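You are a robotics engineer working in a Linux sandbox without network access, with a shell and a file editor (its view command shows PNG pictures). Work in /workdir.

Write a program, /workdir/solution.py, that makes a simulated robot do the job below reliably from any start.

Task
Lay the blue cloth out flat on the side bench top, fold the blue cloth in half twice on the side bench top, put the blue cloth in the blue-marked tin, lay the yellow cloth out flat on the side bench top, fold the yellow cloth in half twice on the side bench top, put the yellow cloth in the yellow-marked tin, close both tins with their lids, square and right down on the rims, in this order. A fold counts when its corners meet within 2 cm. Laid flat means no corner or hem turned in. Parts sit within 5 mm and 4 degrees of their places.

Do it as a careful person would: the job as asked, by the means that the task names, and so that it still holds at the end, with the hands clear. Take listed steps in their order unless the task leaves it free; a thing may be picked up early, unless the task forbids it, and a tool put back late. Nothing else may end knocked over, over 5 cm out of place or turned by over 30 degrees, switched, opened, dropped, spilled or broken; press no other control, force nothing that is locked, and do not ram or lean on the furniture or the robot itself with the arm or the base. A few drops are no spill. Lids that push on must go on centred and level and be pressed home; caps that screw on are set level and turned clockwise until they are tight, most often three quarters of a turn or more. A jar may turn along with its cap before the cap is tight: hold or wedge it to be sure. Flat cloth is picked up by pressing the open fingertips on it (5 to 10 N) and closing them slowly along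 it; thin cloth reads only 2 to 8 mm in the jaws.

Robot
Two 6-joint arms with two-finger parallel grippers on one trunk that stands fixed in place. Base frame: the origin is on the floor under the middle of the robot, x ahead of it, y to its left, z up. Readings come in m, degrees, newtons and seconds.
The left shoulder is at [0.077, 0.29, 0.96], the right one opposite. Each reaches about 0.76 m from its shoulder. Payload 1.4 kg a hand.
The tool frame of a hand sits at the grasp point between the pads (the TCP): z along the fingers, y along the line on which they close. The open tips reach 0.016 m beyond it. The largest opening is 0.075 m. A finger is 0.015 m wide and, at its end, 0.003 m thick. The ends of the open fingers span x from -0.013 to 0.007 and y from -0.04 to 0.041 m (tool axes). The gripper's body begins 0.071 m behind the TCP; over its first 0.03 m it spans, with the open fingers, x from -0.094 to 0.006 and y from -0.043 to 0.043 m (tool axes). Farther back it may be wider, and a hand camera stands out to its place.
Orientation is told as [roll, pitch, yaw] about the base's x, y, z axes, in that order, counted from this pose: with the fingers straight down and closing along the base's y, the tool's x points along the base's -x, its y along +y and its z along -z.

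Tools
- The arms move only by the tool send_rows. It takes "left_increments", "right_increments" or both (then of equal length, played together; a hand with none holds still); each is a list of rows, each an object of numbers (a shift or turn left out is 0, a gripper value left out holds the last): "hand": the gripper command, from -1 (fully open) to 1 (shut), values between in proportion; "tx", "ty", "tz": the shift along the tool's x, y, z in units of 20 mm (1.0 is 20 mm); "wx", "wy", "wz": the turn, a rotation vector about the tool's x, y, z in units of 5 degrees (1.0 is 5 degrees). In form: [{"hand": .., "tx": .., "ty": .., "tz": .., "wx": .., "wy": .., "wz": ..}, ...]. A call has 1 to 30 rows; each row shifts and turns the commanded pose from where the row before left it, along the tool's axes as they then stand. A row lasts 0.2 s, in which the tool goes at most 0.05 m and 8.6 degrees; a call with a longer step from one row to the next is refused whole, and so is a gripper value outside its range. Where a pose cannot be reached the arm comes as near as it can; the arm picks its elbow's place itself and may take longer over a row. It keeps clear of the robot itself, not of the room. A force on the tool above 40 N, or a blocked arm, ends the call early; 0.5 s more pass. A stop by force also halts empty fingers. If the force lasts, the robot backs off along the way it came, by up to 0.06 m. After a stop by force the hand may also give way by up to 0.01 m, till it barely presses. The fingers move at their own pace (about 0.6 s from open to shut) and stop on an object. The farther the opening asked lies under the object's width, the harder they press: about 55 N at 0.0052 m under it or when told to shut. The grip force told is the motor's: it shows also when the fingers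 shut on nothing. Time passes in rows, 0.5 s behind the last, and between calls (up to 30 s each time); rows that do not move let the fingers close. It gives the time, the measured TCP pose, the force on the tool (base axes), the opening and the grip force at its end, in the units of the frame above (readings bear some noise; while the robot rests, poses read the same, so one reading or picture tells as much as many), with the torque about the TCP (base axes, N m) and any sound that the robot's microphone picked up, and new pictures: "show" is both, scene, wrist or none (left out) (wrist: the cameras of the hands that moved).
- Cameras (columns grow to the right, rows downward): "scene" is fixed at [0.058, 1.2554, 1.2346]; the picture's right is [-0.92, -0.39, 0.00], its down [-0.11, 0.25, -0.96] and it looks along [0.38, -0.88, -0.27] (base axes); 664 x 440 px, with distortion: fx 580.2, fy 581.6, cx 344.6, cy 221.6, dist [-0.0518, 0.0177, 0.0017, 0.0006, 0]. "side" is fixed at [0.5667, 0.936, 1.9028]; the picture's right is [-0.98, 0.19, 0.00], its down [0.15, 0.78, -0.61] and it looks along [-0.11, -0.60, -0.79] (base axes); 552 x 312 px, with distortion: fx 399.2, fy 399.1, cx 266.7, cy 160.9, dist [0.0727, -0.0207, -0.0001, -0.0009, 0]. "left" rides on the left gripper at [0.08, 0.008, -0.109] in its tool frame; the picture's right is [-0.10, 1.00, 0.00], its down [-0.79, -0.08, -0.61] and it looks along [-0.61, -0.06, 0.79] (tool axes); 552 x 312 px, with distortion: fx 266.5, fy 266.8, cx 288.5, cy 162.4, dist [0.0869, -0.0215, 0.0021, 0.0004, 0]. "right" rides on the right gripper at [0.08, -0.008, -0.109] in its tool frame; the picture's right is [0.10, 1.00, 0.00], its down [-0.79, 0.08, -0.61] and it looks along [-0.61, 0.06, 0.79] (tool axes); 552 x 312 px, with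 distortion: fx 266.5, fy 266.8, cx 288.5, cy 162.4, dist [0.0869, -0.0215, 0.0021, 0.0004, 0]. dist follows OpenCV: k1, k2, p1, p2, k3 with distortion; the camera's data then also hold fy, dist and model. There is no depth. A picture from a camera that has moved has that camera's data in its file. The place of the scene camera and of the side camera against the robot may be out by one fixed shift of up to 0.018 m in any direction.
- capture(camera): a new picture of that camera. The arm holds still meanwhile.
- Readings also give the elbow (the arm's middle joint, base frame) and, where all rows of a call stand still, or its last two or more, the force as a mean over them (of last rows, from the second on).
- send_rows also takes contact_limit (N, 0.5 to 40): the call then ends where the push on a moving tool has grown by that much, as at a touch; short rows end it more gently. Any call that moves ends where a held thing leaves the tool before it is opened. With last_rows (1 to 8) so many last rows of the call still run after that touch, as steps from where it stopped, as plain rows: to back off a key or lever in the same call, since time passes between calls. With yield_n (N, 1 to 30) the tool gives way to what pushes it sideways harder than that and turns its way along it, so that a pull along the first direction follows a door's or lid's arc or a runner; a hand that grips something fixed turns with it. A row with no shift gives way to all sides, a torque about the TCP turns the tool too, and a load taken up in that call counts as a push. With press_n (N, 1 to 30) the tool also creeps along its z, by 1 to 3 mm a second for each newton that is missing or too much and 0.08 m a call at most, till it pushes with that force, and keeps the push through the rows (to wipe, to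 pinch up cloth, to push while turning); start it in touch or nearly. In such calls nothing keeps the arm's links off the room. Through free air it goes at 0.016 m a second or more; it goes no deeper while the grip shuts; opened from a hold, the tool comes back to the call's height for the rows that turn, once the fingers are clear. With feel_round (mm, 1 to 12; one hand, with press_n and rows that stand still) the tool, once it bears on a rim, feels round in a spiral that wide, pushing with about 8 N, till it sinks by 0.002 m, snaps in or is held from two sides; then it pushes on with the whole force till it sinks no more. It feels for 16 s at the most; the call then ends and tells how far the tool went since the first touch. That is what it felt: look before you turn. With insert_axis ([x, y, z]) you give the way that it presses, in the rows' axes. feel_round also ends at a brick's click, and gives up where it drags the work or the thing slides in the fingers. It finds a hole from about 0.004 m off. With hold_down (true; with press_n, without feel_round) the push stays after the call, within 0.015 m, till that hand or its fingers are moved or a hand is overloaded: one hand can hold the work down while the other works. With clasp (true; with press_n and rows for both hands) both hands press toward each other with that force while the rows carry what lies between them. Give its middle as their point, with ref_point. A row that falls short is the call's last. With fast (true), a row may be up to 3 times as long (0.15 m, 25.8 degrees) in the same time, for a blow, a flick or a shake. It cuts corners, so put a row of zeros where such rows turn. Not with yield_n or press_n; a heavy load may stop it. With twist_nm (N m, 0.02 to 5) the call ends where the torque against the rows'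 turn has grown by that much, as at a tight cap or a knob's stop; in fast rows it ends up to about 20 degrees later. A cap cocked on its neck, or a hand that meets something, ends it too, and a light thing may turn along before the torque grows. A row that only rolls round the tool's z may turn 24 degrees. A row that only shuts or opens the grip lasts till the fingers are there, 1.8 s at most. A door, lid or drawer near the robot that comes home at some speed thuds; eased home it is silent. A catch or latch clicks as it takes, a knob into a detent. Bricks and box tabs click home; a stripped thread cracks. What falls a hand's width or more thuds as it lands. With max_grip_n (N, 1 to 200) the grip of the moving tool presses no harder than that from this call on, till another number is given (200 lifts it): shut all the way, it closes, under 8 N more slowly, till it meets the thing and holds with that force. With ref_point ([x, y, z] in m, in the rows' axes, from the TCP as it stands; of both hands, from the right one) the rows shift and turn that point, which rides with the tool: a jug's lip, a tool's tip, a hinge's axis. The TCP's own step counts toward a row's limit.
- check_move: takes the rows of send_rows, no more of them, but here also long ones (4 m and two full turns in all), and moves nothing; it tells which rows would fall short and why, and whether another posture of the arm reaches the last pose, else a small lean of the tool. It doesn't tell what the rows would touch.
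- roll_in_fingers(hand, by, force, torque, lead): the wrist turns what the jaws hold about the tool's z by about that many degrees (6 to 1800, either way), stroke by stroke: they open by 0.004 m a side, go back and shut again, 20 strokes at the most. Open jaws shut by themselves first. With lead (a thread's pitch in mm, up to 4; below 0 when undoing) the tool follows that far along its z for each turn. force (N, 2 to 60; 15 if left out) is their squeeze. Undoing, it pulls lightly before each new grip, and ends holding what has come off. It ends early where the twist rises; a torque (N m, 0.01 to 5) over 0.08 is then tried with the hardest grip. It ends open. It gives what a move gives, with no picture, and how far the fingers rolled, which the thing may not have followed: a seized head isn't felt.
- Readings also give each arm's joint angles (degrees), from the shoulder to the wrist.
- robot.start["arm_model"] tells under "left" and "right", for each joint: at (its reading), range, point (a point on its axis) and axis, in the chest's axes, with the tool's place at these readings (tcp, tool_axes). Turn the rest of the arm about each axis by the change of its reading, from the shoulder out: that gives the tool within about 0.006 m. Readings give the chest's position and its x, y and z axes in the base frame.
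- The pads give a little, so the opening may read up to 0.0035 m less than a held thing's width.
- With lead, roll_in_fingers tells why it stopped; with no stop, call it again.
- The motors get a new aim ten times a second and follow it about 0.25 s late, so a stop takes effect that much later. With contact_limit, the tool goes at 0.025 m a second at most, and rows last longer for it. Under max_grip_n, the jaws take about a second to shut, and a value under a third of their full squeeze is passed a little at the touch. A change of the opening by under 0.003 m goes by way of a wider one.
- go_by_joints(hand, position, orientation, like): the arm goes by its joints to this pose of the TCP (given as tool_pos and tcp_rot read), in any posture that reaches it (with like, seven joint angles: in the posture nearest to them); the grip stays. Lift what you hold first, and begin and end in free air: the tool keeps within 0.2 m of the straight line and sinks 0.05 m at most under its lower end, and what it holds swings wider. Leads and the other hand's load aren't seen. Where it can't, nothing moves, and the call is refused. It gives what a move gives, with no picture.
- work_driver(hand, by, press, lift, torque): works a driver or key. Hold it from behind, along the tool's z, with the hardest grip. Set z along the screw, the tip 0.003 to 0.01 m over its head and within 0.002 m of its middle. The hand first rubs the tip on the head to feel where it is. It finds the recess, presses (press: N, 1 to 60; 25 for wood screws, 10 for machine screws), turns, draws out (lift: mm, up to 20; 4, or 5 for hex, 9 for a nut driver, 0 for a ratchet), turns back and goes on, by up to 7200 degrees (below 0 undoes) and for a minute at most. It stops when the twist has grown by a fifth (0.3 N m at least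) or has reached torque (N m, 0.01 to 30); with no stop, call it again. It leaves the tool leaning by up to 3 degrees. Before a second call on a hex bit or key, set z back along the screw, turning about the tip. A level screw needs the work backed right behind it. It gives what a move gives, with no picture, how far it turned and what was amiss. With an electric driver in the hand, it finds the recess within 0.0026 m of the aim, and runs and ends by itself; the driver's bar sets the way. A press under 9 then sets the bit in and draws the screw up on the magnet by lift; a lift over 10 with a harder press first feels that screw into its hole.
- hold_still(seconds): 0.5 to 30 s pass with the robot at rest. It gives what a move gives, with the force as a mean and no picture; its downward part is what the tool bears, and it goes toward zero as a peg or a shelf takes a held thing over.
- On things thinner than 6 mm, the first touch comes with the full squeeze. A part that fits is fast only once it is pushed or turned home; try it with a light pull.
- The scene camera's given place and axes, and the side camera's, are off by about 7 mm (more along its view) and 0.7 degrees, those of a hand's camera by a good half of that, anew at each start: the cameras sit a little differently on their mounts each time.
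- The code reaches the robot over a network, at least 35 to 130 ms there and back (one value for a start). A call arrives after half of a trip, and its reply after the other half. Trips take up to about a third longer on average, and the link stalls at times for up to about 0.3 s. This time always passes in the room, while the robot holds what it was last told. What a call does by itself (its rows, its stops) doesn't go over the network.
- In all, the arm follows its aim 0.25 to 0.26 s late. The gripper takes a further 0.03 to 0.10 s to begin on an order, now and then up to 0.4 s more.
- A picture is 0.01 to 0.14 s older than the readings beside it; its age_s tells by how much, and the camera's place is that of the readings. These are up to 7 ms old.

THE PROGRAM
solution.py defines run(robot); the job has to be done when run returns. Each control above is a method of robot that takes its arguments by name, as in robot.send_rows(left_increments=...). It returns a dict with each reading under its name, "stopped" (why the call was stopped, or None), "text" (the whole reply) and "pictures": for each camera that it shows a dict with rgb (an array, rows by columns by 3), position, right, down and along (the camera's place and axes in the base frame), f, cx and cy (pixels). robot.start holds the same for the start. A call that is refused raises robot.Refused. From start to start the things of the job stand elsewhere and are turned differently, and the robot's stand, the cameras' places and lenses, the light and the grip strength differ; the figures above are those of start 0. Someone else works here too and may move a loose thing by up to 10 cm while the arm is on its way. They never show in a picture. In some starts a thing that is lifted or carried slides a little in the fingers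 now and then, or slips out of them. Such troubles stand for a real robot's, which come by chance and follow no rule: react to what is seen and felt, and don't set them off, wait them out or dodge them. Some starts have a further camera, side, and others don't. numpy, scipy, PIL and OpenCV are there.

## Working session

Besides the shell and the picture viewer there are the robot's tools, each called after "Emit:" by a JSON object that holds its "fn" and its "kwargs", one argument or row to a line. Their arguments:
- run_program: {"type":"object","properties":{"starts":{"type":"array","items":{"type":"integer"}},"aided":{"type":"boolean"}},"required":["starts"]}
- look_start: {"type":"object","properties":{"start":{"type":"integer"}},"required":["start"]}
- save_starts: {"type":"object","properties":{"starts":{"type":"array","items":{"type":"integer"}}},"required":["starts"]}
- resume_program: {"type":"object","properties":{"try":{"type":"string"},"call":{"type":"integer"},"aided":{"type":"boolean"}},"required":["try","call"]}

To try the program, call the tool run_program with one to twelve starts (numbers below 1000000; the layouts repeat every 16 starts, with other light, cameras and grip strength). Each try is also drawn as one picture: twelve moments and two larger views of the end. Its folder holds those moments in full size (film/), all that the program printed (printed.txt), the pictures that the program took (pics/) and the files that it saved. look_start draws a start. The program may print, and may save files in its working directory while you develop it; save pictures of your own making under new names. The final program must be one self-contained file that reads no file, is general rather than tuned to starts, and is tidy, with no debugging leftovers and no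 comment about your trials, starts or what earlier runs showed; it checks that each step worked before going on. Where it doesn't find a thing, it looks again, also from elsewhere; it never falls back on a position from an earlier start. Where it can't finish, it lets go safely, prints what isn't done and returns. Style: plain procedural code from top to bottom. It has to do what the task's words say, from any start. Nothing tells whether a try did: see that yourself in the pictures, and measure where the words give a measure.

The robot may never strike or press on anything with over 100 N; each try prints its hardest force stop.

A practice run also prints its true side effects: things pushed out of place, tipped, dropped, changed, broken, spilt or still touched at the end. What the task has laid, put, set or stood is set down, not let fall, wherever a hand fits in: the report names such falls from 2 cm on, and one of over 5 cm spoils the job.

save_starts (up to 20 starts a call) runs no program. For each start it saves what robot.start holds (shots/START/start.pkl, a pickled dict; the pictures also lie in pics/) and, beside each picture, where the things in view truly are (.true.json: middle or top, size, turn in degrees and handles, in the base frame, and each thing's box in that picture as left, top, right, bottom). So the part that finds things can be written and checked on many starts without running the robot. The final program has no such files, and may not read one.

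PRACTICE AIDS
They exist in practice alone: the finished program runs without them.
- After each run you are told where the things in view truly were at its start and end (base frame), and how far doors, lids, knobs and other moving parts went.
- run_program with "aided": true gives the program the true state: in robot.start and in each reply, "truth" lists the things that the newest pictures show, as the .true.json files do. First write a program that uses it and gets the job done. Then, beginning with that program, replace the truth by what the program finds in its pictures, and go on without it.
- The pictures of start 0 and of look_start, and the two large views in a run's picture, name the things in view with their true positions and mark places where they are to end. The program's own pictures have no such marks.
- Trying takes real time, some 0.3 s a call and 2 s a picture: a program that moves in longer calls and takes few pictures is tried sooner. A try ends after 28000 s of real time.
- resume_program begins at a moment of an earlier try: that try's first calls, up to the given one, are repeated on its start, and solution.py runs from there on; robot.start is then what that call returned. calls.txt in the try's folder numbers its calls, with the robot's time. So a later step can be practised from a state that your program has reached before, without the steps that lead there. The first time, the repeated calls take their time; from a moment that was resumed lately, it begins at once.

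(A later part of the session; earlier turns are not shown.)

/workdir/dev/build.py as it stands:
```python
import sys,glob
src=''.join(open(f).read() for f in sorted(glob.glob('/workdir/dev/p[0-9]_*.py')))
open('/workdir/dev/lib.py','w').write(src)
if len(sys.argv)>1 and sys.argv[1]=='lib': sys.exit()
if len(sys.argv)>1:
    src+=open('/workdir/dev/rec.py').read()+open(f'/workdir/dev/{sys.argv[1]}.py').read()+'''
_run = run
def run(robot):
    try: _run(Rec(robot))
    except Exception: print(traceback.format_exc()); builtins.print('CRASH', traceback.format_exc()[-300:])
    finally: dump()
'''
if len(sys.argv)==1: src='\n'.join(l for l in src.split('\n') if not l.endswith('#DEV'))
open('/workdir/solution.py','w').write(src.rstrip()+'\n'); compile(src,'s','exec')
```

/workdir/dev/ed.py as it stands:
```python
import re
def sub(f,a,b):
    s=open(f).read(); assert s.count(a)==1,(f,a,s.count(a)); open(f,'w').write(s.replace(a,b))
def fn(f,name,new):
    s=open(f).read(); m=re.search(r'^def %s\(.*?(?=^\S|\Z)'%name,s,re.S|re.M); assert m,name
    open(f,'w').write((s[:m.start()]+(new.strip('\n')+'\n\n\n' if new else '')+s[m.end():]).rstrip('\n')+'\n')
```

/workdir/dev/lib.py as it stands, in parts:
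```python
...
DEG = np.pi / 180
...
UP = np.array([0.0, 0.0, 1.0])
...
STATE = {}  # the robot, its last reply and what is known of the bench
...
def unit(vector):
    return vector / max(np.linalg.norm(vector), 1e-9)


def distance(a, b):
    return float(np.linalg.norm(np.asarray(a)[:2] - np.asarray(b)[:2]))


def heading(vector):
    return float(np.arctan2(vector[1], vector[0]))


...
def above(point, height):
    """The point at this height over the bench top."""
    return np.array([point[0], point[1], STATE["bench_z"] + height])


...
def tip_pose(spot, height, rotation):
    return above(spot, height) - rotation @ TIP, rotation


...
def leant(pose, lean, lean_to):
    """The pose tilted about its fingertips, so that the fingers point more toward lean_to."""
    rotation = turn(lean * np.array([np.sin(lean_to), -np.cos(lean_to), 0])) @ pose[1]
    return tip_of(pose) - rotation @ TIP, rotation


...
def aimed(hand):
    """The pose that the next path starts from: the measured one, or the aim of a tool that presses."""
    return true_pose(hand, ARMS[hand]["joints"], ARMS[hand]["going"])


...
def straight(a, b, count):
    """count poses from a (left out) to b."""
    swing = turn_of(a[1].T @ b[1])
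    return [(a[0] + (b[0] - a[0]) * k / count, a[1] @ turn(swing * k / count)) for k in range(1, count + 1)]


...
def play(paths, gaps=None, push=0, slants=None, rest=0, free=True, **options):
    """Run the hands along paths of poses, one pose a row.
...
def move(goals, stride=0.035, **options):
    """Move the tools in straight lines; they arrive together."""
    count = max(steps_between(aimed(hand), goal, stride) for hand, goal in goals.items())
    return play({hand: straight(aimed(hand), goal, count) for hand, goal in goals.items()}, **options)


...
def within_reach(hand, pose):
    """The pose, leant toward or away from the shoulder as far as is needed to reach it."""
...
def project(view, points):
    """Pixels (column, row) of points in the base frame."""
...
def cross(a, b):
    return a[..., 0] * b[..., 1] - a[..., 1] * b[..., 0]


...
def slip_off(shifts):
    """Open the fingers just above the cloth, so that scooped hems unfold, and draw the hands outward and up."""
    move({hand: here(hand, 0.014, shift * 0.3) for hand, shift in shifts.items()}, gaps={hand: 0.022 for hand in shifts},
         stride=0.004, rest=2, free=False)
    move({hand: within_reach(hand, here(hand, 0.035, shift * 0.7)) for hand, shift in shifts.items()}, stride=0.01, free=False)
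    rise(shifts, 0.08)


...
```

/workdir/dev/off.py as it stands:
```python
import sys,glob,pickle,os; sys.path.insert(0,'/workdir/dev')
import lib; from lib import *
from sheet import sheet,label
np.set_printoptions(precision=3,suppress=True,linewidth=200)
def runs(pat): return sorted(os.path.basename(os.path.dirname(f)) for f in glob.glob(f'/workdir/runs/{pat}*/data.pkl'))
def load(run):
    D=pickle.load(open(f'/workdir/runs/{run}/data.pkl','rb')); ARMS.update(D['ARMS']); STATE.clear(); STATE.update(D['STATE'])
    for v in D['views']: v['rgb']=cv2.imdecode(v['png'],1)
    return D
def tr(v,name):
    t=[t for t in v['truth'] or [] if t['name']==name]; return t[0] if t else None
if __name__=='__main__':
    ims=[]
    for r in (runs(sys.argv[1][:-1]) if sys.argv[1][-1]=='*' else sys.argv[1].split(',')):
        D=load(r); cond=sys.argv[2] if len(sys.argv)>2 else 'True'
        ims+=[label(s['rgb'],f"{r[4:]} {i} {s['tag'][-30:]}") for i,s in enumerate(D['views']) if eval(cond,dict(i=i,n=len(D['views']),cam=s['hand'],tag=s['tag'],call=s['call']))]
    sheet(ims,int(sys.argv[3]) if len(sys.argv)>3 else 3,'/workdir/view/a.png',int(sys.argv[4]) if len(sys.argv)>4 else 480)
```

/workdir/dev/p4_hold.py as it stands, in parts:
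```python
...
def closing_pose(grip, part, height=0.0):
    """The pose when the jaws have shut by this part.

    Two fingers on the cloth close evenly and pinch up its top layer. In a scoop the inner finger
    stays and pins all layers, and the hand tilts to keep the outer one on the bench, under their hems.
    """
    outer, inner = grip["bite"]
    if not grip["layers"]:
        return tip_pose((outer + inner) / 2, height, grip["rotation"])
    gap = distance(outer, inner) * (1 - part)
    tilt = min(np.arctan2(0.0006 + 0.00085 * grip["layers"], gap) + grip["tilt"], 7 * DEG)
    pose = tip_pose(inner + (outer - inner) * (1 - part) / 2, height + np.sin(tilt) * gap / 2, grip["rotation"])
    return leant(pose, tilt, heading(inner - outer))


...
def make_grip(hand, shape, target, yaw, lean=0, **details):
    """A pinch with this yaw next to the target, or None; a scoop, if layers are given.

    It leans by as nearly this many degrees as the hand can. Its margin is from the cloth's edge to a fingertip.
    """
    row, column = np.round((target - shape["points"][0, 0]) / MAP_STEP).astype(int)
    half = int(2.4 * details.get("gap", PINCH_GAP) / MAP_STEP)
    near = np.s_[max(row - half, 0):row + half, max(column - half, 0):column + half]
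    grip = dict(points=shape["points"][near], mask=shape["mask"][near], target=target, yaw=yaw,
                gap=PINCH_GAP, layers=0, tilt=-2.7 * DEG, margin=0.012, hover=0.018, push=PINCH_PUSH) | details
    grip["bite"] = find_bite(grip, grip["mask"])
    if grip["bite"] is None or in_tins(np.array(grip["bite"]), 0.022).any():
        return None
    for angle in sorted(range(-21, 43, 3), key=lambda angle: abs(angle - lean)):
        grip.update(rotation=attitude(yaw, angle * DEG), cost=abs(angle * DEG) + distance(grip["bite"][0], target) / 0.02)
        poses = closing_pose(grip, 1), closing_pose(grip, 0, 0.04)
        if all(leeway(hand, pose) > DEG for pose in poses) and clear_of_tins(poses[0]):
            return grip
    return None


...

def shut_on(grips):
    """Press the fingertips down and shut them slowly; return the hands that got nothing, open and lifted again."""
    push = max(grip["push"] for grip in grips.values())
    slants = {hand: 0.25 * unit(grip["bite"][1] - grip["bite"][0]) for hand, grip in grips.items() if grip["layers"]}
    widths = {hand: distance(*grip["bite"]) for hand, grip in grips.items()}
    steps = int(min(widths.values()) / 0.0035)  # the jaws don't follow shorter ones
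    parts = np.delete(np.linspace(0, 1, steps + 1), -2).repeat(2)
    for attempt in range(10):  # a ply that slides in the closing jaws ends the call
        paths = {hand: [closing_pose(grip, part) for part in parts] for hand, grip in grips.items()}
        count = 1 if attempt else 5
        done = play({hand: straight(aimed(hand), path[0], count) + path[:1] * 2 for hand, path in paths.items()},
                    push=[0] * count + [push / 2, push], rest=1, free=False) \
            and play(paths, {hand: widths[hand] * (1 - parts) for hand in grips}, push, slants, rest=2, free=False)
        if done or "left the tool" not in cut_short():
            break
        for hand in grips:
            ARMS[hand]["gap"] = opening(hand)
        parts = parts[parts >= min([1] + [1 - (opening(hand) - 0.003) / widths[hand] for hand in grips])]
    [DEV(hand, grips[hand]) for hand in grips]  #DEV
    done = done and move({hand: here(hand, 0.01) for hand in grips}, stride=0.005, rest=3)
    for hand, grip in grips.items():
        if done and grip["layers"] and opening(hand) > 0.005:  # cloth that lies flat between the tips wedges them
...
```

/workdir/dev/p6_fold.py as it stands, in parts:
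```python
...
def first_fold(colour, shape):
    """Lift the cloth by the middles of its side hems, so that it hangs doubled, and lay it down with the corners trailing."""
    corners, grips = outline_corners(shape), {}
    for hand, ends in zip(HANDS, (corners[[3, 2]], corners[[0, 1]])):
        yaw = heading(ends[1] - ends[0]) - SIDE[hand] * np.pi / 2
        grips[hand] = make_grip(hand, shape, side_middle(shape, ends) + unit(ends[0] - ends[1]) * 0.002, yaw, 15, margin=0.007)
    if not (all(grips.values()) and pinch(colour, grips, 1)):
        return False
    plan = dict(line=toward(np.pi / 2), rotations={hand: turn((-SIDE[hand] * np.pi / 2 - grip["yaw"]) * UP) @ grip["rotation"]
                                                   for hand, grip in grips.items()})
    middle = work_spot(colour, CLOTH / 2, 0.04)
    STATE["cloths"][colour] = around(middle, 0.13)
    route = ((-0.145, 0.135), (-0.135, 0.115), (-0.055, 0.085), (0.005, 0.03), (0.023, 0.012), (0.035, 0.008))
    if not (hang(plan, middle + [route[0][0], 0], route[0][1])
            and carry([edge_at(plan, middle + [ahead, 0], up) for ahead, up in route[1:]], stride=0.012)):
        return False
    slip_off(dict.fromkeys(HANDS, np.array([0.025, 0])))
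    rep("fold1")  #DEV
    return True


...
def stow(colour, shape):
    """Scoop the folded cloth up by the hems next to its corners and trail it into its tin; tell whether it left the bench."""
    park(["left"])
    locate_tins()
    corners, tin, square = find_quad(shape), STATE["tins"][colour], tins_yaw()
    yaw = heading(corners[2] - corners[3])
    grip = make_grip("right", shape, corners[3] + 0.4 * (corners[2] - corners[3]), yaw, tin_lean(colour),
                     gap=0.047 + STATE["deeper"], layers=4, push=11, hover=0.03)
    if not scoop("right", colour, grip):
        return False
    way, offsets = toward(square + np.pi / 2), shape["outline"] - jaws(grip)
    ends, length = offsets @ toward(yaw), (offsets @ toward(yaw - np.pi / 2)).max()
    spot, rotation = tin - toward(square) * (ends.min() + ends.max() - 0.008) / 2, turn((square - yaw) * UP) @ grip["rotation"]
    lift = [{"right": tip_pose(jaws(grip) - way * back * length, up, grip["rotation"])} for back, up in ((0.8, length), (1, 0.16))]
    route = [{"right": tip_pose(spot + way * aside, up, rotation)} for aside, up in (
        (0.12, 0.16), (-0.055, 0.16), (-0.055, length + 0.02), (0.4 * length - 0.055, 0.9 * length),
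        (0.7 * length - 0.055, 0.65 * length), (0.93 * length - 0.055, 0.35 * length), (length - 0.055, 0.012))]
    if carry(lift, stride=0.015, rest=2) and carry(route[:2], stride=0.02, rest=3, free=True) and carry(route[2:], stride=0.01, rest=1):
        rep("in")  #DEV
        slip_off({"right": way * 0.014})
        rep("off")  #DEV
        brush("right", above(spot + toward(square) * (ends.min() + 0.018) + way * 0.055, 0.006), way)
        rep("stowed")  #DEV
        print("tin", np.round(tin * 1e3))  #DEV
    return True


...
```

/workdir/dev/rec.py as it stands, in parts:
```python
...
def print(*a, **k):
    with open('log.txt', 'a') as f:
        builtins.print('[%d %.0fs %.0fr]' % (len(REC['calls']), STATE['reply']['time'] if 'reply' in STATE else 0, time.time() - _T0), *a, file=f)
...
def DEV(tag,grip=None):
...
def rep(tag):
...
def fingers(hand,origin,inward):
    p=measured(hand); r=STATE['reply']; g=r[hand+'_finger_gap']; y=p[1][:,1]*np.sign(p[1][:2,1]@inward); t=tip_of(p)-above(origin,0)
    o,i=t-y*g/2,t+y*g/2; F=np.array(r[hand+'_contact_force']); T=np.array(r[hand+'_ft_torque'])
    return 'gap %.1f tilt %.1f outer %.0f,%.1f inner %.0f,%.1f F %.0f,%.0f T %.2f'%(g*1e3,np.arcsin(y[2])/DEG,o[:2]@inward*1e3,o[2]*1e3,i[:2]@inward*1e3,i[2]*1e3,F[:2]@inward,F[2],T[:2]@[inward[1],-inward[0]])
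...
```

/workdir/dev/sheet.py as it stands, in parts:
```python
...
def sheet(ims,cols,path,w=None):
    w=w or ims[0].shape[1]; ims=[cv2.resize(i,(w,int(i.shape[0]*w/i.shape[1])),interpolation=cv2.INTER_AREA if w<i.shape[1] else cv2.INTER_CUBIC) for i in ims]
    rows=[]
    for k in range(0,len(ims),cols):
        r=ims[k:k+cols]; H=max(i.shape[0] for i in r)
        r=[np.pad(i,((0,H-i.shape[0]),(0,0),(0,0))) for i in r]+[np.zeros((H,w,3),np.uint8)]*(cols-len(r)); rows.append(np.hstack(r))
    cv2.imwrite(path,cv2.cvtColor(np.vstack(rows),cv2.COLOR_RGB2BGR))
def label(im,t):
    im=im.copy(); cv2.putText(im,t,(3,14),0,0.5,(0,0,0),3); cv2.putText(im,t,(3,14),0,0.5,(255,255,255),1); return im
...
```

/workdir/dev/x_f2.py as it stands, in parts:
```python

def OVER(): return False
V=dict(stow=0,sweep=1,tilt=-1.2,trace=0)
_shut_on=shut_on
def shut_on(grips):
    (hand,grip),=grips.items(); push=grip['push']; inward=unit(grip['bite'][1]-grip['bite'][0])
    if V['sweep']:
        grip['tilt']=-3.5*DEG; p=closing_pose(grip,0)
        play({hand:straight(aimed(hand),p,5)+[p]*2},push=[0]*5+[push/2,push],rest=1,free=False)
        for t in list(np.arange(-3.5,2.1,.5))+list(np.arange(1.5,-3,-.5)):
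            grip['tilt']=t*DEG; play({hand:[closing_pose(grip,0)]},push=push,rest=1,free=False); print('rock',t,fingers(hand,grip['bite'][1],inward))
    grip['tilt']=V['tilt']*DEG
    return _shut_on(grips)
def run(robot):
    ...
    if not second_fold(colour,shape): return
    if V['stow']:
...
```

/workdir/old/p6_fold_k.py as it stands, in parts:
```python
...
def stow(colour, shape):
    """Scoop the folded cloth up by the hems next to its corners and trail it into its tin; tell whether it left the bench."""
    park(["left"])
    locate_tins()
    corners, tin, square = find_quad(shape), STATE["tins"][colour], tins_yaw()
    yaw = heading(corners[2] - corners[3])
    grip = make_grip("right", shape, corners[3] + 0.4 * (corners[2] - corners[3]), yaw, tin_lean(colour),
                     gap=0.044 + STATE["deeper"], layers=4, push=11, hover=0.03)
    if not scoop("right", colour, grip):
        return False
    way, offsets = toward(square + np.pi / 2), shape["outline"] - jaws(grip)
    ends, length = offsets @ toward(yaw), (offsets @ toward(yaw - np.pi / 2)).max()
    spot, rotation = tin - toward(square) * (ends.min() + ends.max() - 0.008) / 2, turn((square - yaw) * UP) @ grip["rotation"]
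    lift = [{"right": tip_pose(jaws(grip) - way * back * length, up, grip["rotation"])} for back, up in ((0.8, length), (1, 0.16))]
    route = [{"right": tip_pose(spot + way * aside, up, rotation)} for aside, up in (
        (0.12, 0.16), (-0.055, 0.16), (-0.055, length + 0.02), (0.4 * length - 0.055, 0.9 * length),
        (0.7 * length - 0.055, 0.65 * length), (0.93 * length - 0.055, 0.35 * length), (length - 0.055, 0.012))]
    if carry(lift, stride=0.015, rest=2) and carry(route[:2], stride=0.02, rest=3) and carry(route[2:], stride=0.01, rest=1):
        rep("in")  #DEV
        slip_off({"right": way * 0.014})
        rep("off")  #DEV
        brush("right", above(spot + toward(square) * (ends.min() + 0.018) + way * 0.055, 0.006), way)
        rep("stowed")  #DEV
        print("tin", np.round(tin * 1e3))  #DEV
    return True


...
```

```bash
cd /workdir/dev; grep -h "\] bench" ../runs/082_start{12,28}/log.txt ../runs/08[01]_start{12,28}/log.txt 2>/dev/null| cut -c1-90; python3 - <<'E'
from ed import *
sub('p4_hold.py','np.arctan2(0.0006 + 0.00085 * grip["layers"], gap)','np.arctan2(0.0009 * grip["layers"], gap)')
sub('p4_hold.py','tilt=-2.7 * DEG,','tilt=-3 * DEG,')
sub('p4_hold.py','''def shut_on(grips):''','''def rock(hand, grip):
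    """Tilt the hand, whose inner fingertip presses on the layers, until the outer one just meets the bench."""
    axis, twists = np.cross(np.r_[unit(grip["bite"][1] - grip["bite"][0]), 0], UP), []
    while len(twists) < 3 or (len(twists) < 12 and np.median(twists[1:-1]) - twists[-1] < 0.4 * grip["push"] * distance(*grip["bite"])):
        grip["tilt"] += 0.5 * DEG
        if not play({hand: [closing_pose(grip, 0)]}, push=grip["push"], rest=1, free=False):
            return False
        twists.append(STATE["reply"][hand + "_ft_torque"] @ axis)
        print("rock %.1f" % (grip["tilt"] / DEG), fingers(hand, grip["bite"][1], unit(grip["bite"][1] - grip["bite"][0])))  #DEV
    grip["tilt"] -= 0.7 * DEG
    print("NOTE tilt %.1f" % (grip["tilt"] / DEG))  #DEV
    return True


def shut_on(grips):''')
sub('p4_hold.py','''    for attempt in range(10):  # a ply that slides in the closing jaws ends the call
        paths = {hand: [closing_pose(grip, part) for part in parts] for hand, grip in grips.items()}
        count = 1 if attempt else 5
        done = play({hand: straight(aimed(hand), path[0], count) + path[:1] * 2 for hand, path in paths.items()},
                    push=[0] * count + [push / 2, push], rest=1, free=False) \\
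            and play(paths, {hand: widths[hand] * (1 - parts) for hand in grips}, push, slants, rest=2, free=False)
''','''    for attempt in range(10):  # a ply that slides in the closing jaws ends the call
        count, scoops = (1, ()) if attempt else (5, slants)
        done = play({hand: straight(aimed(hand), closing_pose(grip, parts[0]), count) for hand, grip in grips.items()},
                    push=[0] * count + [push / 2, push], rest=3, free=False) and all(rock(hand, grips[hand]) for hand in scoops)
        paths = {hand: [closing_pose(grip, part) for part in parts] for hand, grip in grips.items()}
        done = done and play(paths, {hand: widths[hand] * (1 - parts) for hand in grips}, push, slants, rest=2, free=False)
''')
sub('p6_fold.py','gap=0.047 + STATE["deeper"]','gap=0.044 + STATE["deeper"]')
sub('p6_fold.py','''        (0.12, 0.16), (-0.055, 0.16), (-0.055, length + 0.02), (0.4 * length - 0.055, 0.9 * length),
        (0.7 * length - 0.055, 0.65 * length), (0.93 * length - 0.055, 0.35 * length), (length - 0.055, 0.012))]''','''        (0.12, 0.16), (-0.048, 0.16), (-0.048, length + 0.032), (-0.064, length + 0.02), (0.4 * length - 0.064, 0.9 * length),
        (0.7 * length - 0.064, 0.65 * length), (0.93 * length - 0.064, 0.35 * length), (length - 0.064, 0.012))]''')
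sub('p6_fold.py','+ way * 0.055, 0.006), way)','+ way * 0.05, 0.006), way)')
sub('p6_fold.py','unit(ends[0] - ends[1]) * 0.002','unit(ends[0] - ends[1]) * 0.001')
E
cat t_u.py; grep -h -E "\] (in all|stowed|tin )" ../runs/082_*/log.txt | cut -c1-150 | head -45
```

```text
[70 146s 274r] bench 0.21488776564991924 0.7308877656499198 {'blue': array([0.362, 0.221])
[70 141s 226r] bench 0.2147453259261845 0.7327453259261849 {'blue': array([0.362, 0.221]),
from off import *
rows=[]
for r in sys.argv[1].split(','):
    D=load('082_start'+r); V=D['views']
    for i,v in enumerate(V):
        if v['tag'].endswith('second_fold/follow_edge'):
            a=[w for w in V[:i] if w['tag'].endswith('second_fold/scoop')][-1]; b=[w for w in V[i:] if 'corner_fault' in w['tag'] or 'survey' in w['tag']][:6][-1]
            t=tr(b,b['colour']+' cloth'); R,tt=STATE['fix']; c=np.array(t['own_corners'])[:,:2].mean(0)@R.T+tt
            P=grid(c+[.055,-.055],.08,.0007,.008); o=np.dstack([sample(b,b['rgb'][...,k],P) for k in range(3)]).astype(np.uint8)
            f=lambda im:cv2.resize(im,(240,240),interpolation=cv2.INTER_CUBIC)
            rows+=[label(f(a['rgb'][0:180,200:380]),r),f(v['rgb'][0:180,220:400]),f(o)]
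sheet(rows,6,'/workdir/view/a.png',240)
[292 541s 806r] in all 36 at [347,-146] [[-3,2,23],[-12,0,47],[10,0,57],[4,-1,29]] top 57 0.21 [377,-150,11]3.1
[300 551s 821r] stowed all 28 at [350,-107] [[-2,1,8],[-15,-8,13],[5,4,24],[11,2,11]] top 36 0.26 [362,-109,50]0.0
[300 551s 821r] tin [ 390. -171.]
[745 1389s 2057r] in all 21 at [333,-143] [[2,3,35],[-1,7,24],[-4,-6,40],[3,-3,42]] top 45 0.2 [379,-150,11]2.5
[753 1399s 2081r] stowed all 12 at [327,-124] [[2,1,6],[0,-6,5],[-3,2,14],[0,2,14]] top 27 0.25 [359,-109,52]0.0
[753 1399s 2081r] tin [ 390. -171.]
[347 663s 914r] in all 35 at [298,-190] [[10,12,38],[-2,4,21],[-11,-15,45],[3,-2,50]] top 50 0.23 [328,-194,9]2.5
[355 673s 929r] stowed all 17 at [291,-161] [[2,5,7],[3,-5,5],[-9,-4,17],[3,5,8]] top 23 0.26 [312,-166,46]0.0
[355 673s 929r] tin [ 345. -218.]
[698 1317s 1783r] in all 31 at [485,-188] [[-1,-5,54],[-4,-10,53],[3,7,31],[1,8,28]] top 54 0.21 [517,-193,14]2.7
[706 1327s 1808r] stowed all 24 at [480,-152] [[5,8,15],[-8,-12,11],[6,1,5],[-2,4,8]] top 26 0.26 [494,-157,48]0.0
[706 1327s 1808r] tin [ 527. -218.]
[335 606s 794r] in all 24 at [295,-195] [[-4,-14,41],[1,0,46],[-3,9,34],[6,6,36]] top 46 0.21 [335,-197,11]2.3
[343 615s 810r] stowed all 20 at [293,-142] [[3,2,19],[5,3,21],[-5,-5,6],[-3,0,5]] top 23 0.26 [319,-155,51]0.0
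[343 615s 810r] tin [ 348. -217.]
[720 1335s 1929r] in all 38 at [480,-190] [[8,4,34],[-15,3,36],[12,1,30],[-4,-8,63]] top 64 0.2 [518,-189,15]3.0
[728 1345s 1951r] stowed all 32 at [477,-157] [[13,3,5],[-15,-10,9],[8,-5,5],[-6,12,7]] top 36 0.26 [492,-152,49]0.0
[728 1345s 1951r] tin [ 524. -211.]
[573 1125s 1666r] in all 26 at [539,-237] [[3,8,38],[-4,-9,29],[4,-8,48],[-3,8,29]] top 48 0.21 [565,-241,15]3.2
[581 1135s 1690r] stowed all 39 at [531,-212] [[4,12,5],[-4,-7,13],[13,-2,35],[-12,-2,5]] top 35 0.24 [534,-207,47]0.0
[581 1135s 1690r] tin [ 581. -266.]
[274 508s 733r] in all 54 at [354,-174] [[-7,7,9],[-1,-13,42],[5,-10,59],[3,16,25]] top 59 0.21 [383,-187,11]3.8
[282 517s 750r] stowed all 30 at [350,-135] [[2,0,5],[-2,-3,21],[1,3,35],[-1,0,5]] top 35 0.26 [372,-156,47]0.0
[282 517s 750r] tin [ 399. -211.]
[656 1179s 1607r] in all 37 at [368,-182] [[7,-3,45],[-12,-2,16],[-1,11,23],[5,-6,49]] top 49 0.19 [391,-188,12]2.9
[664 1188s 1631r] stowed all 23 at [365,-138] [[0,4,6],[-5,-12,5],[0,4,5],[4,5,18]] top 33 0.24 [368,-157,48]0.0
[664 1188s 1631r] tin [ 400. -211.]
[551 1056s 1494r] in all 30 at [494,-174] [[-6,4,35],[9,-14,51],[0,6,30],[-3,4,35]] top 51 0.22 [525,-186,13]5.4
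[559 1066s 1514r] stowed all 10 at [487,-148] [[-2,0,9],[3,-1,15],[1,-1,5],[-1,1,7]] top 24 0.25 [485,-153,46]0.0
[559 1066s 1514r] tin [ 530. -211.]
[378 737s 977r] in all 39 at [276,-189] [[-5,-13,44],[6,-1,52],[4,13,30],[-4,0,14]] top 52 0.22 [308,-193,10]2.9
[386 747s 993r] stowed all 19 at [269,-154] [[-2,-1,20],[0,4,15],[3,6,13],[-2,-10,5]] top 20 0.26 [283,-163,45]0.0
[386 747s 993r] tin [ 315. -219.]
[736 1378s 1886r] in all 49 at [466,-184] [[-9,7,27],[-5,-2,48],[12,-9,50],[3,4,4]] top 56 0.2 [494,-193,17]2.9
[744 1388s 1906r] stowed all 20 at [452,-174] [[-10,-1,5],[-3,3,9],[6,4,18],[7,-7,5]] top 41 0.24 [459,-155,47]0.0
[744 1388s 1906r] tin [ 496. -220.]
[341 627s 904r] in all 56 at [270,-182] [[-3,13,5],[-11,-3,44],[5,-12,55],[10,1,34]] top 55 0.22 [298,-195,11]3.6
[349 636s 918r] stowed all 28 at [270,-139] [[1,0,5],[-10,-2,14],[8,2,32],[1,1,22]] top 35 0.25 [272,-161,43]0.0
[349 636s 918r] tin [ 302. -217.]
[755 1386s 2028r] in all 50 at [256,-192] [[0,-23,36],[-12,-9,37],[0,15,31],[13,18,10]] top 39 0.22 [295,-199,12]3.2
[763 1396s 2047r] stowed all 30 at [250,-173] [[4,-10,29],[-5,-1,17],[-1,8,5],[2,2,5]] top 29 0.27 [278,-158,43]0.0
[763 1396s 2047r] tin [ 302. -218.]
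```

```bash
cd /workdir/dev; python3 build.py lib; cat > t_w.py <<'E'
from off import *
rows=[]
for r in sum([runs(p) for p in sys.argv[1].split(',')],[]):
    D=load(r); V=D['views']
    for i,v in enumerate(V):
        if v['tag']=='final':
            b=[w for w in V[:i] if w['hand']=='right'and 'views_of' in w['tag']][-int(sys.argv[2])]
            t=tr(v,v['colour']+' cloth') or tr(b,v['colour']+' cloth'); R,tt=STATE['fix']; c=np.array(t['own_corners']); c[:,:2]=c[:,:2]@R.T+tt; c[:,2]+=STATE['bench_z']-.73
            im=b['rgb'].astype(float); im=np.clip(im*200/np.percentile(im.max(2),90),0,255).astype(np.uint8); im=cv2.resize(im,None,fx=2,fy=2,interpolation=cv2.INTER_CUBIC)
            for p in c: cv2.circle(im,tuple((project(b,p)*2).astype(int).tolist()),2,(255,0,0),-1)
            x,y=(project(b,above(STATE['tins'][v['colour']],0.02))*2).astype(int); x=np.clip(x,290,im.shape[1]-290)
            rows.append(label(im[:560,x-290:x+290].copy(),r[9:]+' %.0f'%(np.linalg.norm(c-c[:,None],axis=2).max()*1e3)))
sheet(rows,5,'/workdir/view/a.png',330)
E
python3 t_w.py '082*' 1; cat p3_cloth.py | sed -n 1,140p
```

```text
# ---------------------------------------------------------------- seeing cloth

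CLOTH = 0.235  # side of a cloth
TIN, TIN_HEIGHT = 0.168, 0.04
MAP_STEP = 0.001
SEAM = {"blue": 0.04, "yellow": 0.025}  # least contrast of the seam along a hem


def cloth_pixels(view, colour):
    """Mask of the pixels that are more than half cloth of this colour."""
    red, green, blue = np.moveaxis(np.log(cv2.GaussianBlur(view["rgb"].astype(np.float32), (0, 0), 0.8) + 4), 2, 0)
    if colour == "blue":
        return (blue - red > 0.03) & grown(opened(tint(view, colour), 2), 3)
    wood = np.median(np.r_[0.3, (green - blue)[tint(view, "wood")][::10]])
    return (green - blue > wood + 0.24) & grown(opened(tint(view, colour), 2), 13)


def cloth_and_ground(view, colour, inside_tin=False):
    """Masks of the pixels that show this cloth and of those that show what it lies on."""
    clear = ~grown(ARMS[view["hand"]]["fingers"], 7)
    own = cloth_pixels(view, colour)
    ground = grown(opened((tint(view, "wood") | tint(view, COLOURS[colour == "blue"])) & ~own, 2), 5) | inside_tin
    return own & clear, ground & ~own & clear


def in_tins(points, margin):
    """Mask of the points that lie over a tin or within the margin of one."""
    a, b = STATE["tins"].values()
    along = unit(b - a)
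    off = points[..., :2] - (a + b) / 2
    return (np.abs(off @ along) < (distance(a, b) + TIN) / 2 + margin) & (np.abs(off @ [-along[1], along[0]]) < TIN / 2 + margin)


def find_bench(views):
    """Note the x of the bench's near and far edge, where the wood's warm colour begins and ends."""
    points = grid(np.mean(list(STATE["tins"].values()), axis=0) + [0, 0.18], 0.42, 0.002)[:, 180:240]
    steps, seen = 0, 0
    for view in views:
        clear = sample(view, ~grown(ARMS[view["hand"]]["fingers"] | tint(view, "blue") | tint(view, "yellow"), 9), points) > 0.99
        warmth = sample(view, np.log((view["rgb"][..., 0] + 10.0) / (view["rgb"][..., 2] + 10.0)), points)
        steps += ((warmth[4:] - warmth[:-4]) * clear[4:] * clear[:-4]).sum(1)
        seen += (clear[4:] * clear[:-4]).sum(1)
    steps, x, half = ndimage.gaussian_filter1d(steps / (seen + 60), 1), points[2:-2, 0, 0], len(points) // 2
    STATE["near"], STATE["far"] = x[steps[:half].argmax()], x[half + steps[half:].argmin()]


def cloth_shape(views, colour, middle, half=0.26, height=0.001, step=MAP_STEP, inside_tin=False):
    """The cloth's footprint as the views agree on it, or None."""
    points = grid(middle, half, step, height)
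    cloth, bare = np.sum([[sample(view, mask, points) for mask in cloth_and_ground(view, colour, inside_tin)] for view in views], axis=0)
    share = cloth / np.maximum(cloth + bare, 0.9)
    mask = cv2.GaussianBlur(share, (0, 0), 0.8) > 1 - 0.5 / np.sqrt(np.maximum(cloth + bare, 1))
    parts = blobs(closed(mask, 3) & (in_tins(points, 0.0) == inside_tin), 0.0008 / step ** 2)
    if not parts:
        return None
    contour = max(cv2.findContours(parts[0].astype(np.uint8), cv2.RETR_EXTERNAL, cv2.CHAIN_APPROX_NONE)[0], key=len)[:, 0]
    ring = ndimage.gaussian_filter1d(points[contour[:, 1], contour[:, 0], :2], 1.0, axis=0, mode="wrap")
    ring = np.vstack([ring, ring[:1]])
    length = np.r_[0, np.cumsum(np.linalg.norm(np.diff(ring, axis=0), axis=1))]
    outline = np.stack([np.interp(np.arange(0, length[-1], 0.001), length, ring[:, k]) for k in (0, 1)], -1)
    filled = ndimage.binary_fill_holes(parts[0])
    return dict(outline=outline, points=points[..., :2], mask=filled, area=filled.sum() * step ** 2,
                middle=points[filled][:, :2].mean(0), bare=bare)


def cross(a, b):
    return a[..., 0] * b[..., 1] - a[..., 1] * b[..., 0]


def fit_line(points):
    """A point on the best line, its direction from the first point to the last, and the scatter about it."""
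    middle = points.mean(0)
    way = np.linalg.svd(points - middle, full_matrices=False)[2][0]
    return middle, way * np.sign(way @ (points[-1] - points[0])), cross(points - middle, way).std()


def meeting(a, b):
    """Where two lines (point, direction) meet."""
    return a[0] + a[1] * cross(b[0] - a[0], b[1]) / (cross(a[1], b[1]) or 1e-9)


def along_ring(values, width, axis=0):
    return ndimage.gaussian_filter1d(np.asarray(values, float), width, axis=axis, mode="wrap")


def stitch_brightness(view, colour):
    """A picture in which the pale thread stands out from the cloth."""
    return np.log(view["rgb"] @ ([0.6, 0.4, 0.0] if colour == "blue" else [0.0, 0.3, 0.7]) + 5)


def stitching(view, colour, outline):
    """For each point of the outline, the contrast of a hem's seam just inside it, and how well the view shows that."""
    tangent = np.roll(outline, -4, 0) - np.roll(outline, 4, 0)
    inward = np.c_[-tangent[:, 1], tangent[:, 0], np.zeros(len(outline))] / np.linalg.norm(tangent, axis=1)[:, None]
    points = np.c_[outline, np.full(len(outline), STATE["bench_z"] + 0.001)]
    depths = np.arange(-0.008, 0.008, 0.0005)[:, None, None]
    cloth = cloth_pixels(view, colour)
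    edge = along_ring(0.008 - sample(view, cloth, points + depths * inward).sum(0) * 0.0005, 2)
    across = points + (depths + 0.006 + edge[:, None]) * inward
    shown = sample(view, ~grown(ARMS[view["hand"]]["fingers"], 5), across).min(0) * (np.abs(edge) < 0.007)
    profile = along_ring(sample(view, stitch_brightness(view, colour), across), 4, axis=1)
    ridge = (profile[11:19] - np.maximum(profile[6:14], profile[16:24])).max(0)
    way = view["place"] - points
    return ridge, ndimage.minimum_filter1d(shown, 13, mode="wrap") * way[:, 2] * 0.25 ** 3 / (way * way).sum(1) ** 2


def read_hems(shape, views, colour):
    """Mark the points of the outline that are hem and not fold."""
    ridge, weight = np.array([stitching(view, colour, shape["outline"]) for view in views]).transpose(1, 0, 2)
    shape["views"], shape["shown"] = views, weight.sum(0)
    shape["seam"] = (np.clip(ridge / SEAM[colour], -1, 3) * weight).sum(0) / (shape["shown"] + 0.01)
    shape["hem"] = shape["seam"] > 0.8


def find_vertices(shape):
    """Indices of the outline's kinks, and the angle by which it turns left at each of its points."""
    outline = shape["outline"]
    ahead, behind = np.roll(outline, -12, 0) - outline, outline - np.roll(outline, 12, 0)
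    bend = along_ring(np.arctan2(cross(behind, ahead), (ahead * behind).sum(1)), 1)
    size = np.abs(bend)
    return np.nonzero((size > 35 * DEG) & (size == ndimage.maximum_filter1d(size, 17, mode="wrap")))[0], bend


def find_corners(shape):
    """Indices of the cloth's own corners on the outline: two hems meet there at about a right angle."""
    vertices, bend = find_vertices(shape)
    return [k for k in vertices if 60 * DEG < bend[k] < 112 * DEG
            and all(shape["hem"].take(k + way * np.arange(8, 20), mode="wrap").mean() > 0.5 for way in (1, -1))]


def find_hems(shape):
    """Stretches (first index, last index) of the outline that run along one hem."""
    count = len(shape["outline"])
    hem = ndimage.grey_closing(shape["hem"].astype(np.uint8), 19, mode="wrap") > 0
    hem[find_vertices(shape)[0]] = False
    breaks = np.nonzero(~hem)[0]
    return [(first, last) for first, last in zip(breaks, np.roll(breaks, -1)) if (last - first) % count > 30]
```

View /workdir/view/a.png

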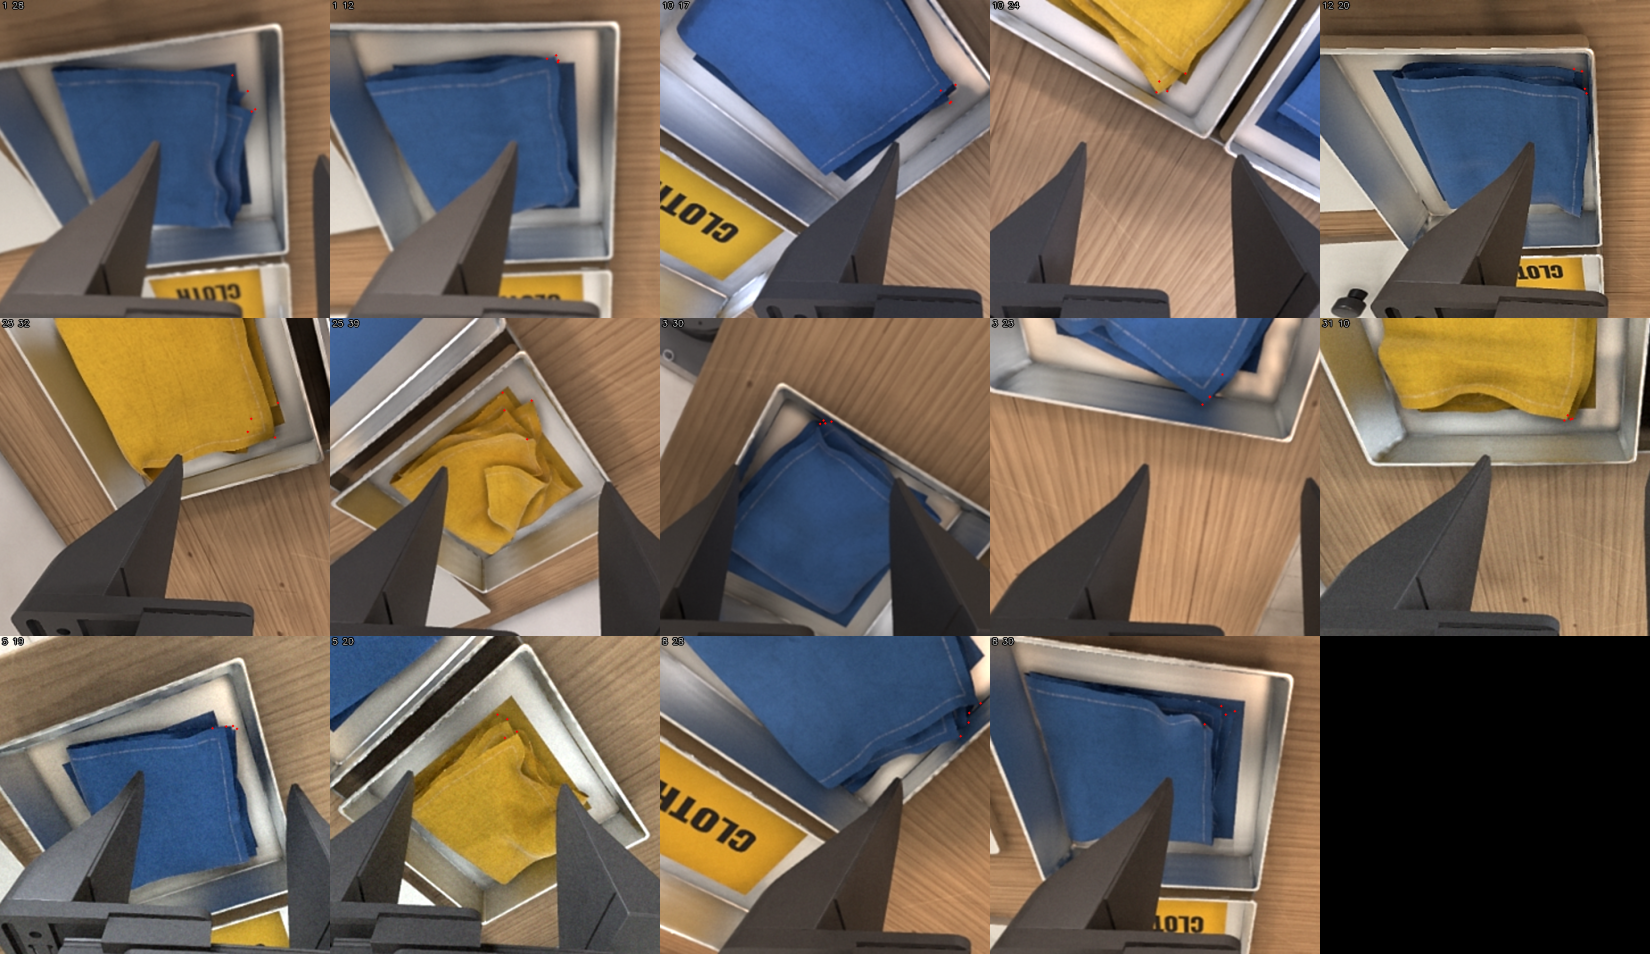

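```bash
cd /workdir/dev
python3 - <<'E'
from ed import *
sub('p6_fold.py','''    route = [{"right": tip_pose(spot + way * aside, up, rotation)} for aside, up in (
        (0.12, 0.16), (-0.048, 0.16), (-0.048, length + 0.032), (-0.064, length + 0.02), (0.4 * length - 0.064, 0.9 * length),
        (0.7 * length - 0.064, 0.65 * length), (0.93 * length - 0.064, 0.35 * length), (length - 0.064, 0.012))]''','''    route = [{"right": leant(tip_pose(spot + way * aside, up, rotation), roll * DEG, heading(-way))} for aside, up, roll in (
        (0.12, 0.16, 20), (-0.042, 0.16, 55), (-0.042, length + 0.03, 55), (-0.052, length + 0.015, 50), (0.35 * length - 0.06, 0.9 * length, 45),
        (0.62 * length - 0.06, 0.7 * length, 45), (0.82 * length - 0.06, 0.5 * length, 45))]''')
sub('p6_fold.py','''        slip_off({"right": way * 0.014})
        rep("off")  #DEV
''','''        position, rotation = aimed("right")
        move({"right": (position, rotation)}, gaps={"right": 0.02}, rest=2, free=False)
        move({"right": within_reach("right", (position + np.r_[way * 0.06, 0.04], rotation))}, stride=0.01)
        rep("off")  #DEV
''')
sub('x_f2.py',"V=dict(stow=0,sweep=1,tilt=-1.2,trace=0)","V=dict(stow=1)")
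s=open('x_f2.py').read(); a=s.index('_shut_on=shut_on'); b=s.index('def run'); open('x_f2.py','w').write(s[:a]+s[b:])
E
python3 build.py x_f2; echo "at='082_start3/mark_196.pkl'" > queue.txt
```

```text
(no output)
```

Emit:
{"fn": "resume_program", "kwargs": {
  "try": "082_start3",
  "call": 196,
  "aided": true
}}

```text
start 3: the program ran to its end; ended at 531 s after 98 calls; force stops 0; side effects: none; picture: runs/084_start3/film.png
truly, at the start (base frame, m): blue cloth middle [0.424, 0.277, 0.746], its own corners [[0.38, 0.375, 0.731], [0.444, 0.299, 0.731], [0.45, 0.131, 0.749], [0.364, 0.331, 0.731]], 36% lying open; side bench top top [0.534, -0.04, 0.73], turned -90.0 degrees; blue-marked tin top [0.404, -0.22, 0.733], turned -90.0 degrees; yellow cloth middle [0.658, 0.287, 0.741], its own corners [[0.542, 0.34, 0.734], [0.587, 0.294, 0.731], [0.758, 0.257, 0.731], [0.744, 0.356, 0.731]], 39% lying open; yellow-marked tin top [0.586, -0.22, 0.733], turned -90.0 degrees; square tin lid middle [0.422, -0.431, 0.747], turned -99.0 degrees; square tin lid middle [0.666, -0.428, 0.747], turned -169.0 degrees; strapped tin pair middle [0.495, -0.22, 0.75], turned -90.0 degrees
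truly, at the end (base frame, m): blue cloth middle [0.402, -0.229, 0.737], its own corners [[0.346, -0.169, 0.735], [0.35, -0.172, 0.74], [0.351, -0.167, 0.737], [0.345, -0.166, 0.736]], 26% lying open; side bench top top [0.534, -0.04, 0.73], turned -90.0 degrees; blue-marked tin top [0.402, -0.215, 0.733], turned -91.0 degrees; yellow cloth middle [0.658, 0.287, 0.741], its own corners [[0.542, 0.34, 0.734], [0.587, 0.294, 0.731], [0.758, 0.257, 0.731], [0.744, 0.356, 0.731]], 39% lying open; yellow-marked tin top [0.584, -0.219, 0.733], turned -91.0 degrees; square tin lid middle [0.422, -0.431, 0.747], turned -99.0 degrees; square tin lid middle [0.666, -0.428, 0.747], turned -169.0 degrees; strapped tin pair middle [0.493, -0.217, 0.75], turned -91.0 degrees
```

```bash
cd /workdir/runs; cat $(ls -d */ | tail -1)log.txt | cut -c1-200
```

```text
[0 0s 1r] VARIANT at='082_start3/mark_196.pkl'
[1 375s 2r] start pairs 5 [334,198,1]+[-5,-2,0] 9 [342,-44,5]+[-5,-6,4] top 14 0.52
[4 381s 8r]    follow [1 0] 0.97
[10 390s 21r] rock -2.5 gap 44.9 tilt 0.2 outer -43,-1.1 inner 2,-0.9 F 2,9 T 0.19
[11 391s 24r] rock -2.0 gap 44.9 tilt 1.0 outer -43,-1.7 inner 2,-0.9 F 2,9 T 0.19
[12 392s 27r] rock -1.5 gap 44.9 tilt 1.5 outer -43,-2.2 inner 2,-1.0 F 2,8 T 0.13
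[13 393s 31r] rock -1.0 gap 44.9 tilt 2.0 outer -43,-2.7 inner 2,-1.1 F 2,8 T 0.07
[14 394s 33r] rock -0.5 gap 44.9 tilt 2.0 outer -43,-2.7 inner 2,-1.1 F 2,9 T -0.01
[15 395s 36r] rock -0.0 gap 44.9 tilt 2.3 outer -43,-2.5 inner 2,-0.7 F 3,8 T -0.13
[15 395s 36r] NOTE tilt -0.7
[17 400s 61r]   pinch left [ 0.37 -0.05] yaw 2 lean 0 corner 2 off 39 gap 2.3 tilt 8.1 outer 2,-1.2 inner 5,-0.8 F -4,8 T 0.04
[19 402s 69r] pinched pairs 5 [330,193,1]+[-4,-3,0] 9 [345,-14,15]+[-4,-8,0] top 27 0.46 [367,-15,8]2.3
[21 405s 81r] left behind 0 264
[22 405s 82r] peeled pairs 5 [331,195,1]+[-4,-3,0] 6 [340,38,81]+[-6,-1,1] top 95 0.36 [362,36,74]2.3
[24 408s 99r]    follow [0 1] 0.95
[25 408s 100r] over all 78 at [332,171] [[0,27,1],[4,-26,55],[-2,-27,57],[-2,26,1]] top 78 0.27 [359,138,50]2.3
[26 410s 110r] NOTE track [ 3. -0.] [0. 1.]
[29 414s 121r] off all 20 at [336,196] [[-4,2,1],[5,-10,14],[4,4,2],[-4,3,2]] top 19 0.27
[33 420s 136r] fold2 all 10 at [334,198] [[-2,0,1],[1,-5,7],[3,4,2],[-3,1,2]] top 13 0.27 [349,185,47]0.0
[41 431s 159r] drawn all 9 at [337,96] [[-2,1,1],[2,-5,7],[2,3,2],[-3,2,2]] top 13 0.27 [392,4,1]0.0
[52 449s 181r] extent 2 [123. 124.] fill 0.97
[53 450s 182r] MARK two 249
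[60 466s 199r] tins moved [-2.  -0.5] 0.3 [0.209 0.273 0.378 0.394]
[63 470s 204r]    follow [1 3] 0.96
[69 479s 219r] rock -2.5 gap 52.8 tilt 1.7 outer -52,1.2 inner 1,2.8 F 2,12 T 0.29
[70 480s 223r] rock -2.0 gap 52.8 tilt 2.1 outer -52,0.9 inner 1,2.8 F 2,12 T 0.21
[71 481s 227r] rock -1.5 gap 52.8 tilt 2.5 outer -52,0.7 inner 1,3.0 F 3,12 T -0.25
[71 481s 227r] NOTE tilt -2.2
[72 487s 257r] move cut short: stopped in row 26 (right hand): the held thing left the tool; the commanded pose is now the measured one
[75 490s 281r]   pinch right [0.38 0.09] yaw -5 lean 12 corner 3 off 38 gap 7.8 tilt 6.5 outer -7,1.2 inner 1,2.1 F -5,12 T 0.01
[76 492s 293r] wedged 0.007 13.8
[78 497s 312r] pinched all 36 at [340,70] [[1,-1,1],[-4,-10,36],[0,4,21],[3,6,17]] top 36 0.23 [381,48,10]4.3
[80 499s 323r] left behind 0 264
[81 499s 324r] peeled all 38 at [333,12] [[1,0,66],[-3,-13,102],[0,5,88],[2,7,83]] top 102 0.14 [376,-6,75]4.3
[85 510s 366r] in all 39 at [349,-186] [[3,-11,23],[-5,3,59],[0,5,37],[3,3,32]] top 65 0.22 [392,-207,45]4.1
[88 514s 378r] off all 9 at [345,-165] [[-2,-1,5],[2,-4,10],[3,2,7],[-3,2,6]] top 18 0.27
[92 519s 389r] stowed all 9 at [344,-160] [[-2,-1,5],[2,-3,10],[3,2,7],[-3,2,6]] top 19 0.26 [372,-166,50]0.0
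[92 519s 389r] tin [ 399. -212.]
[98 531s 399r] cpu 3
```

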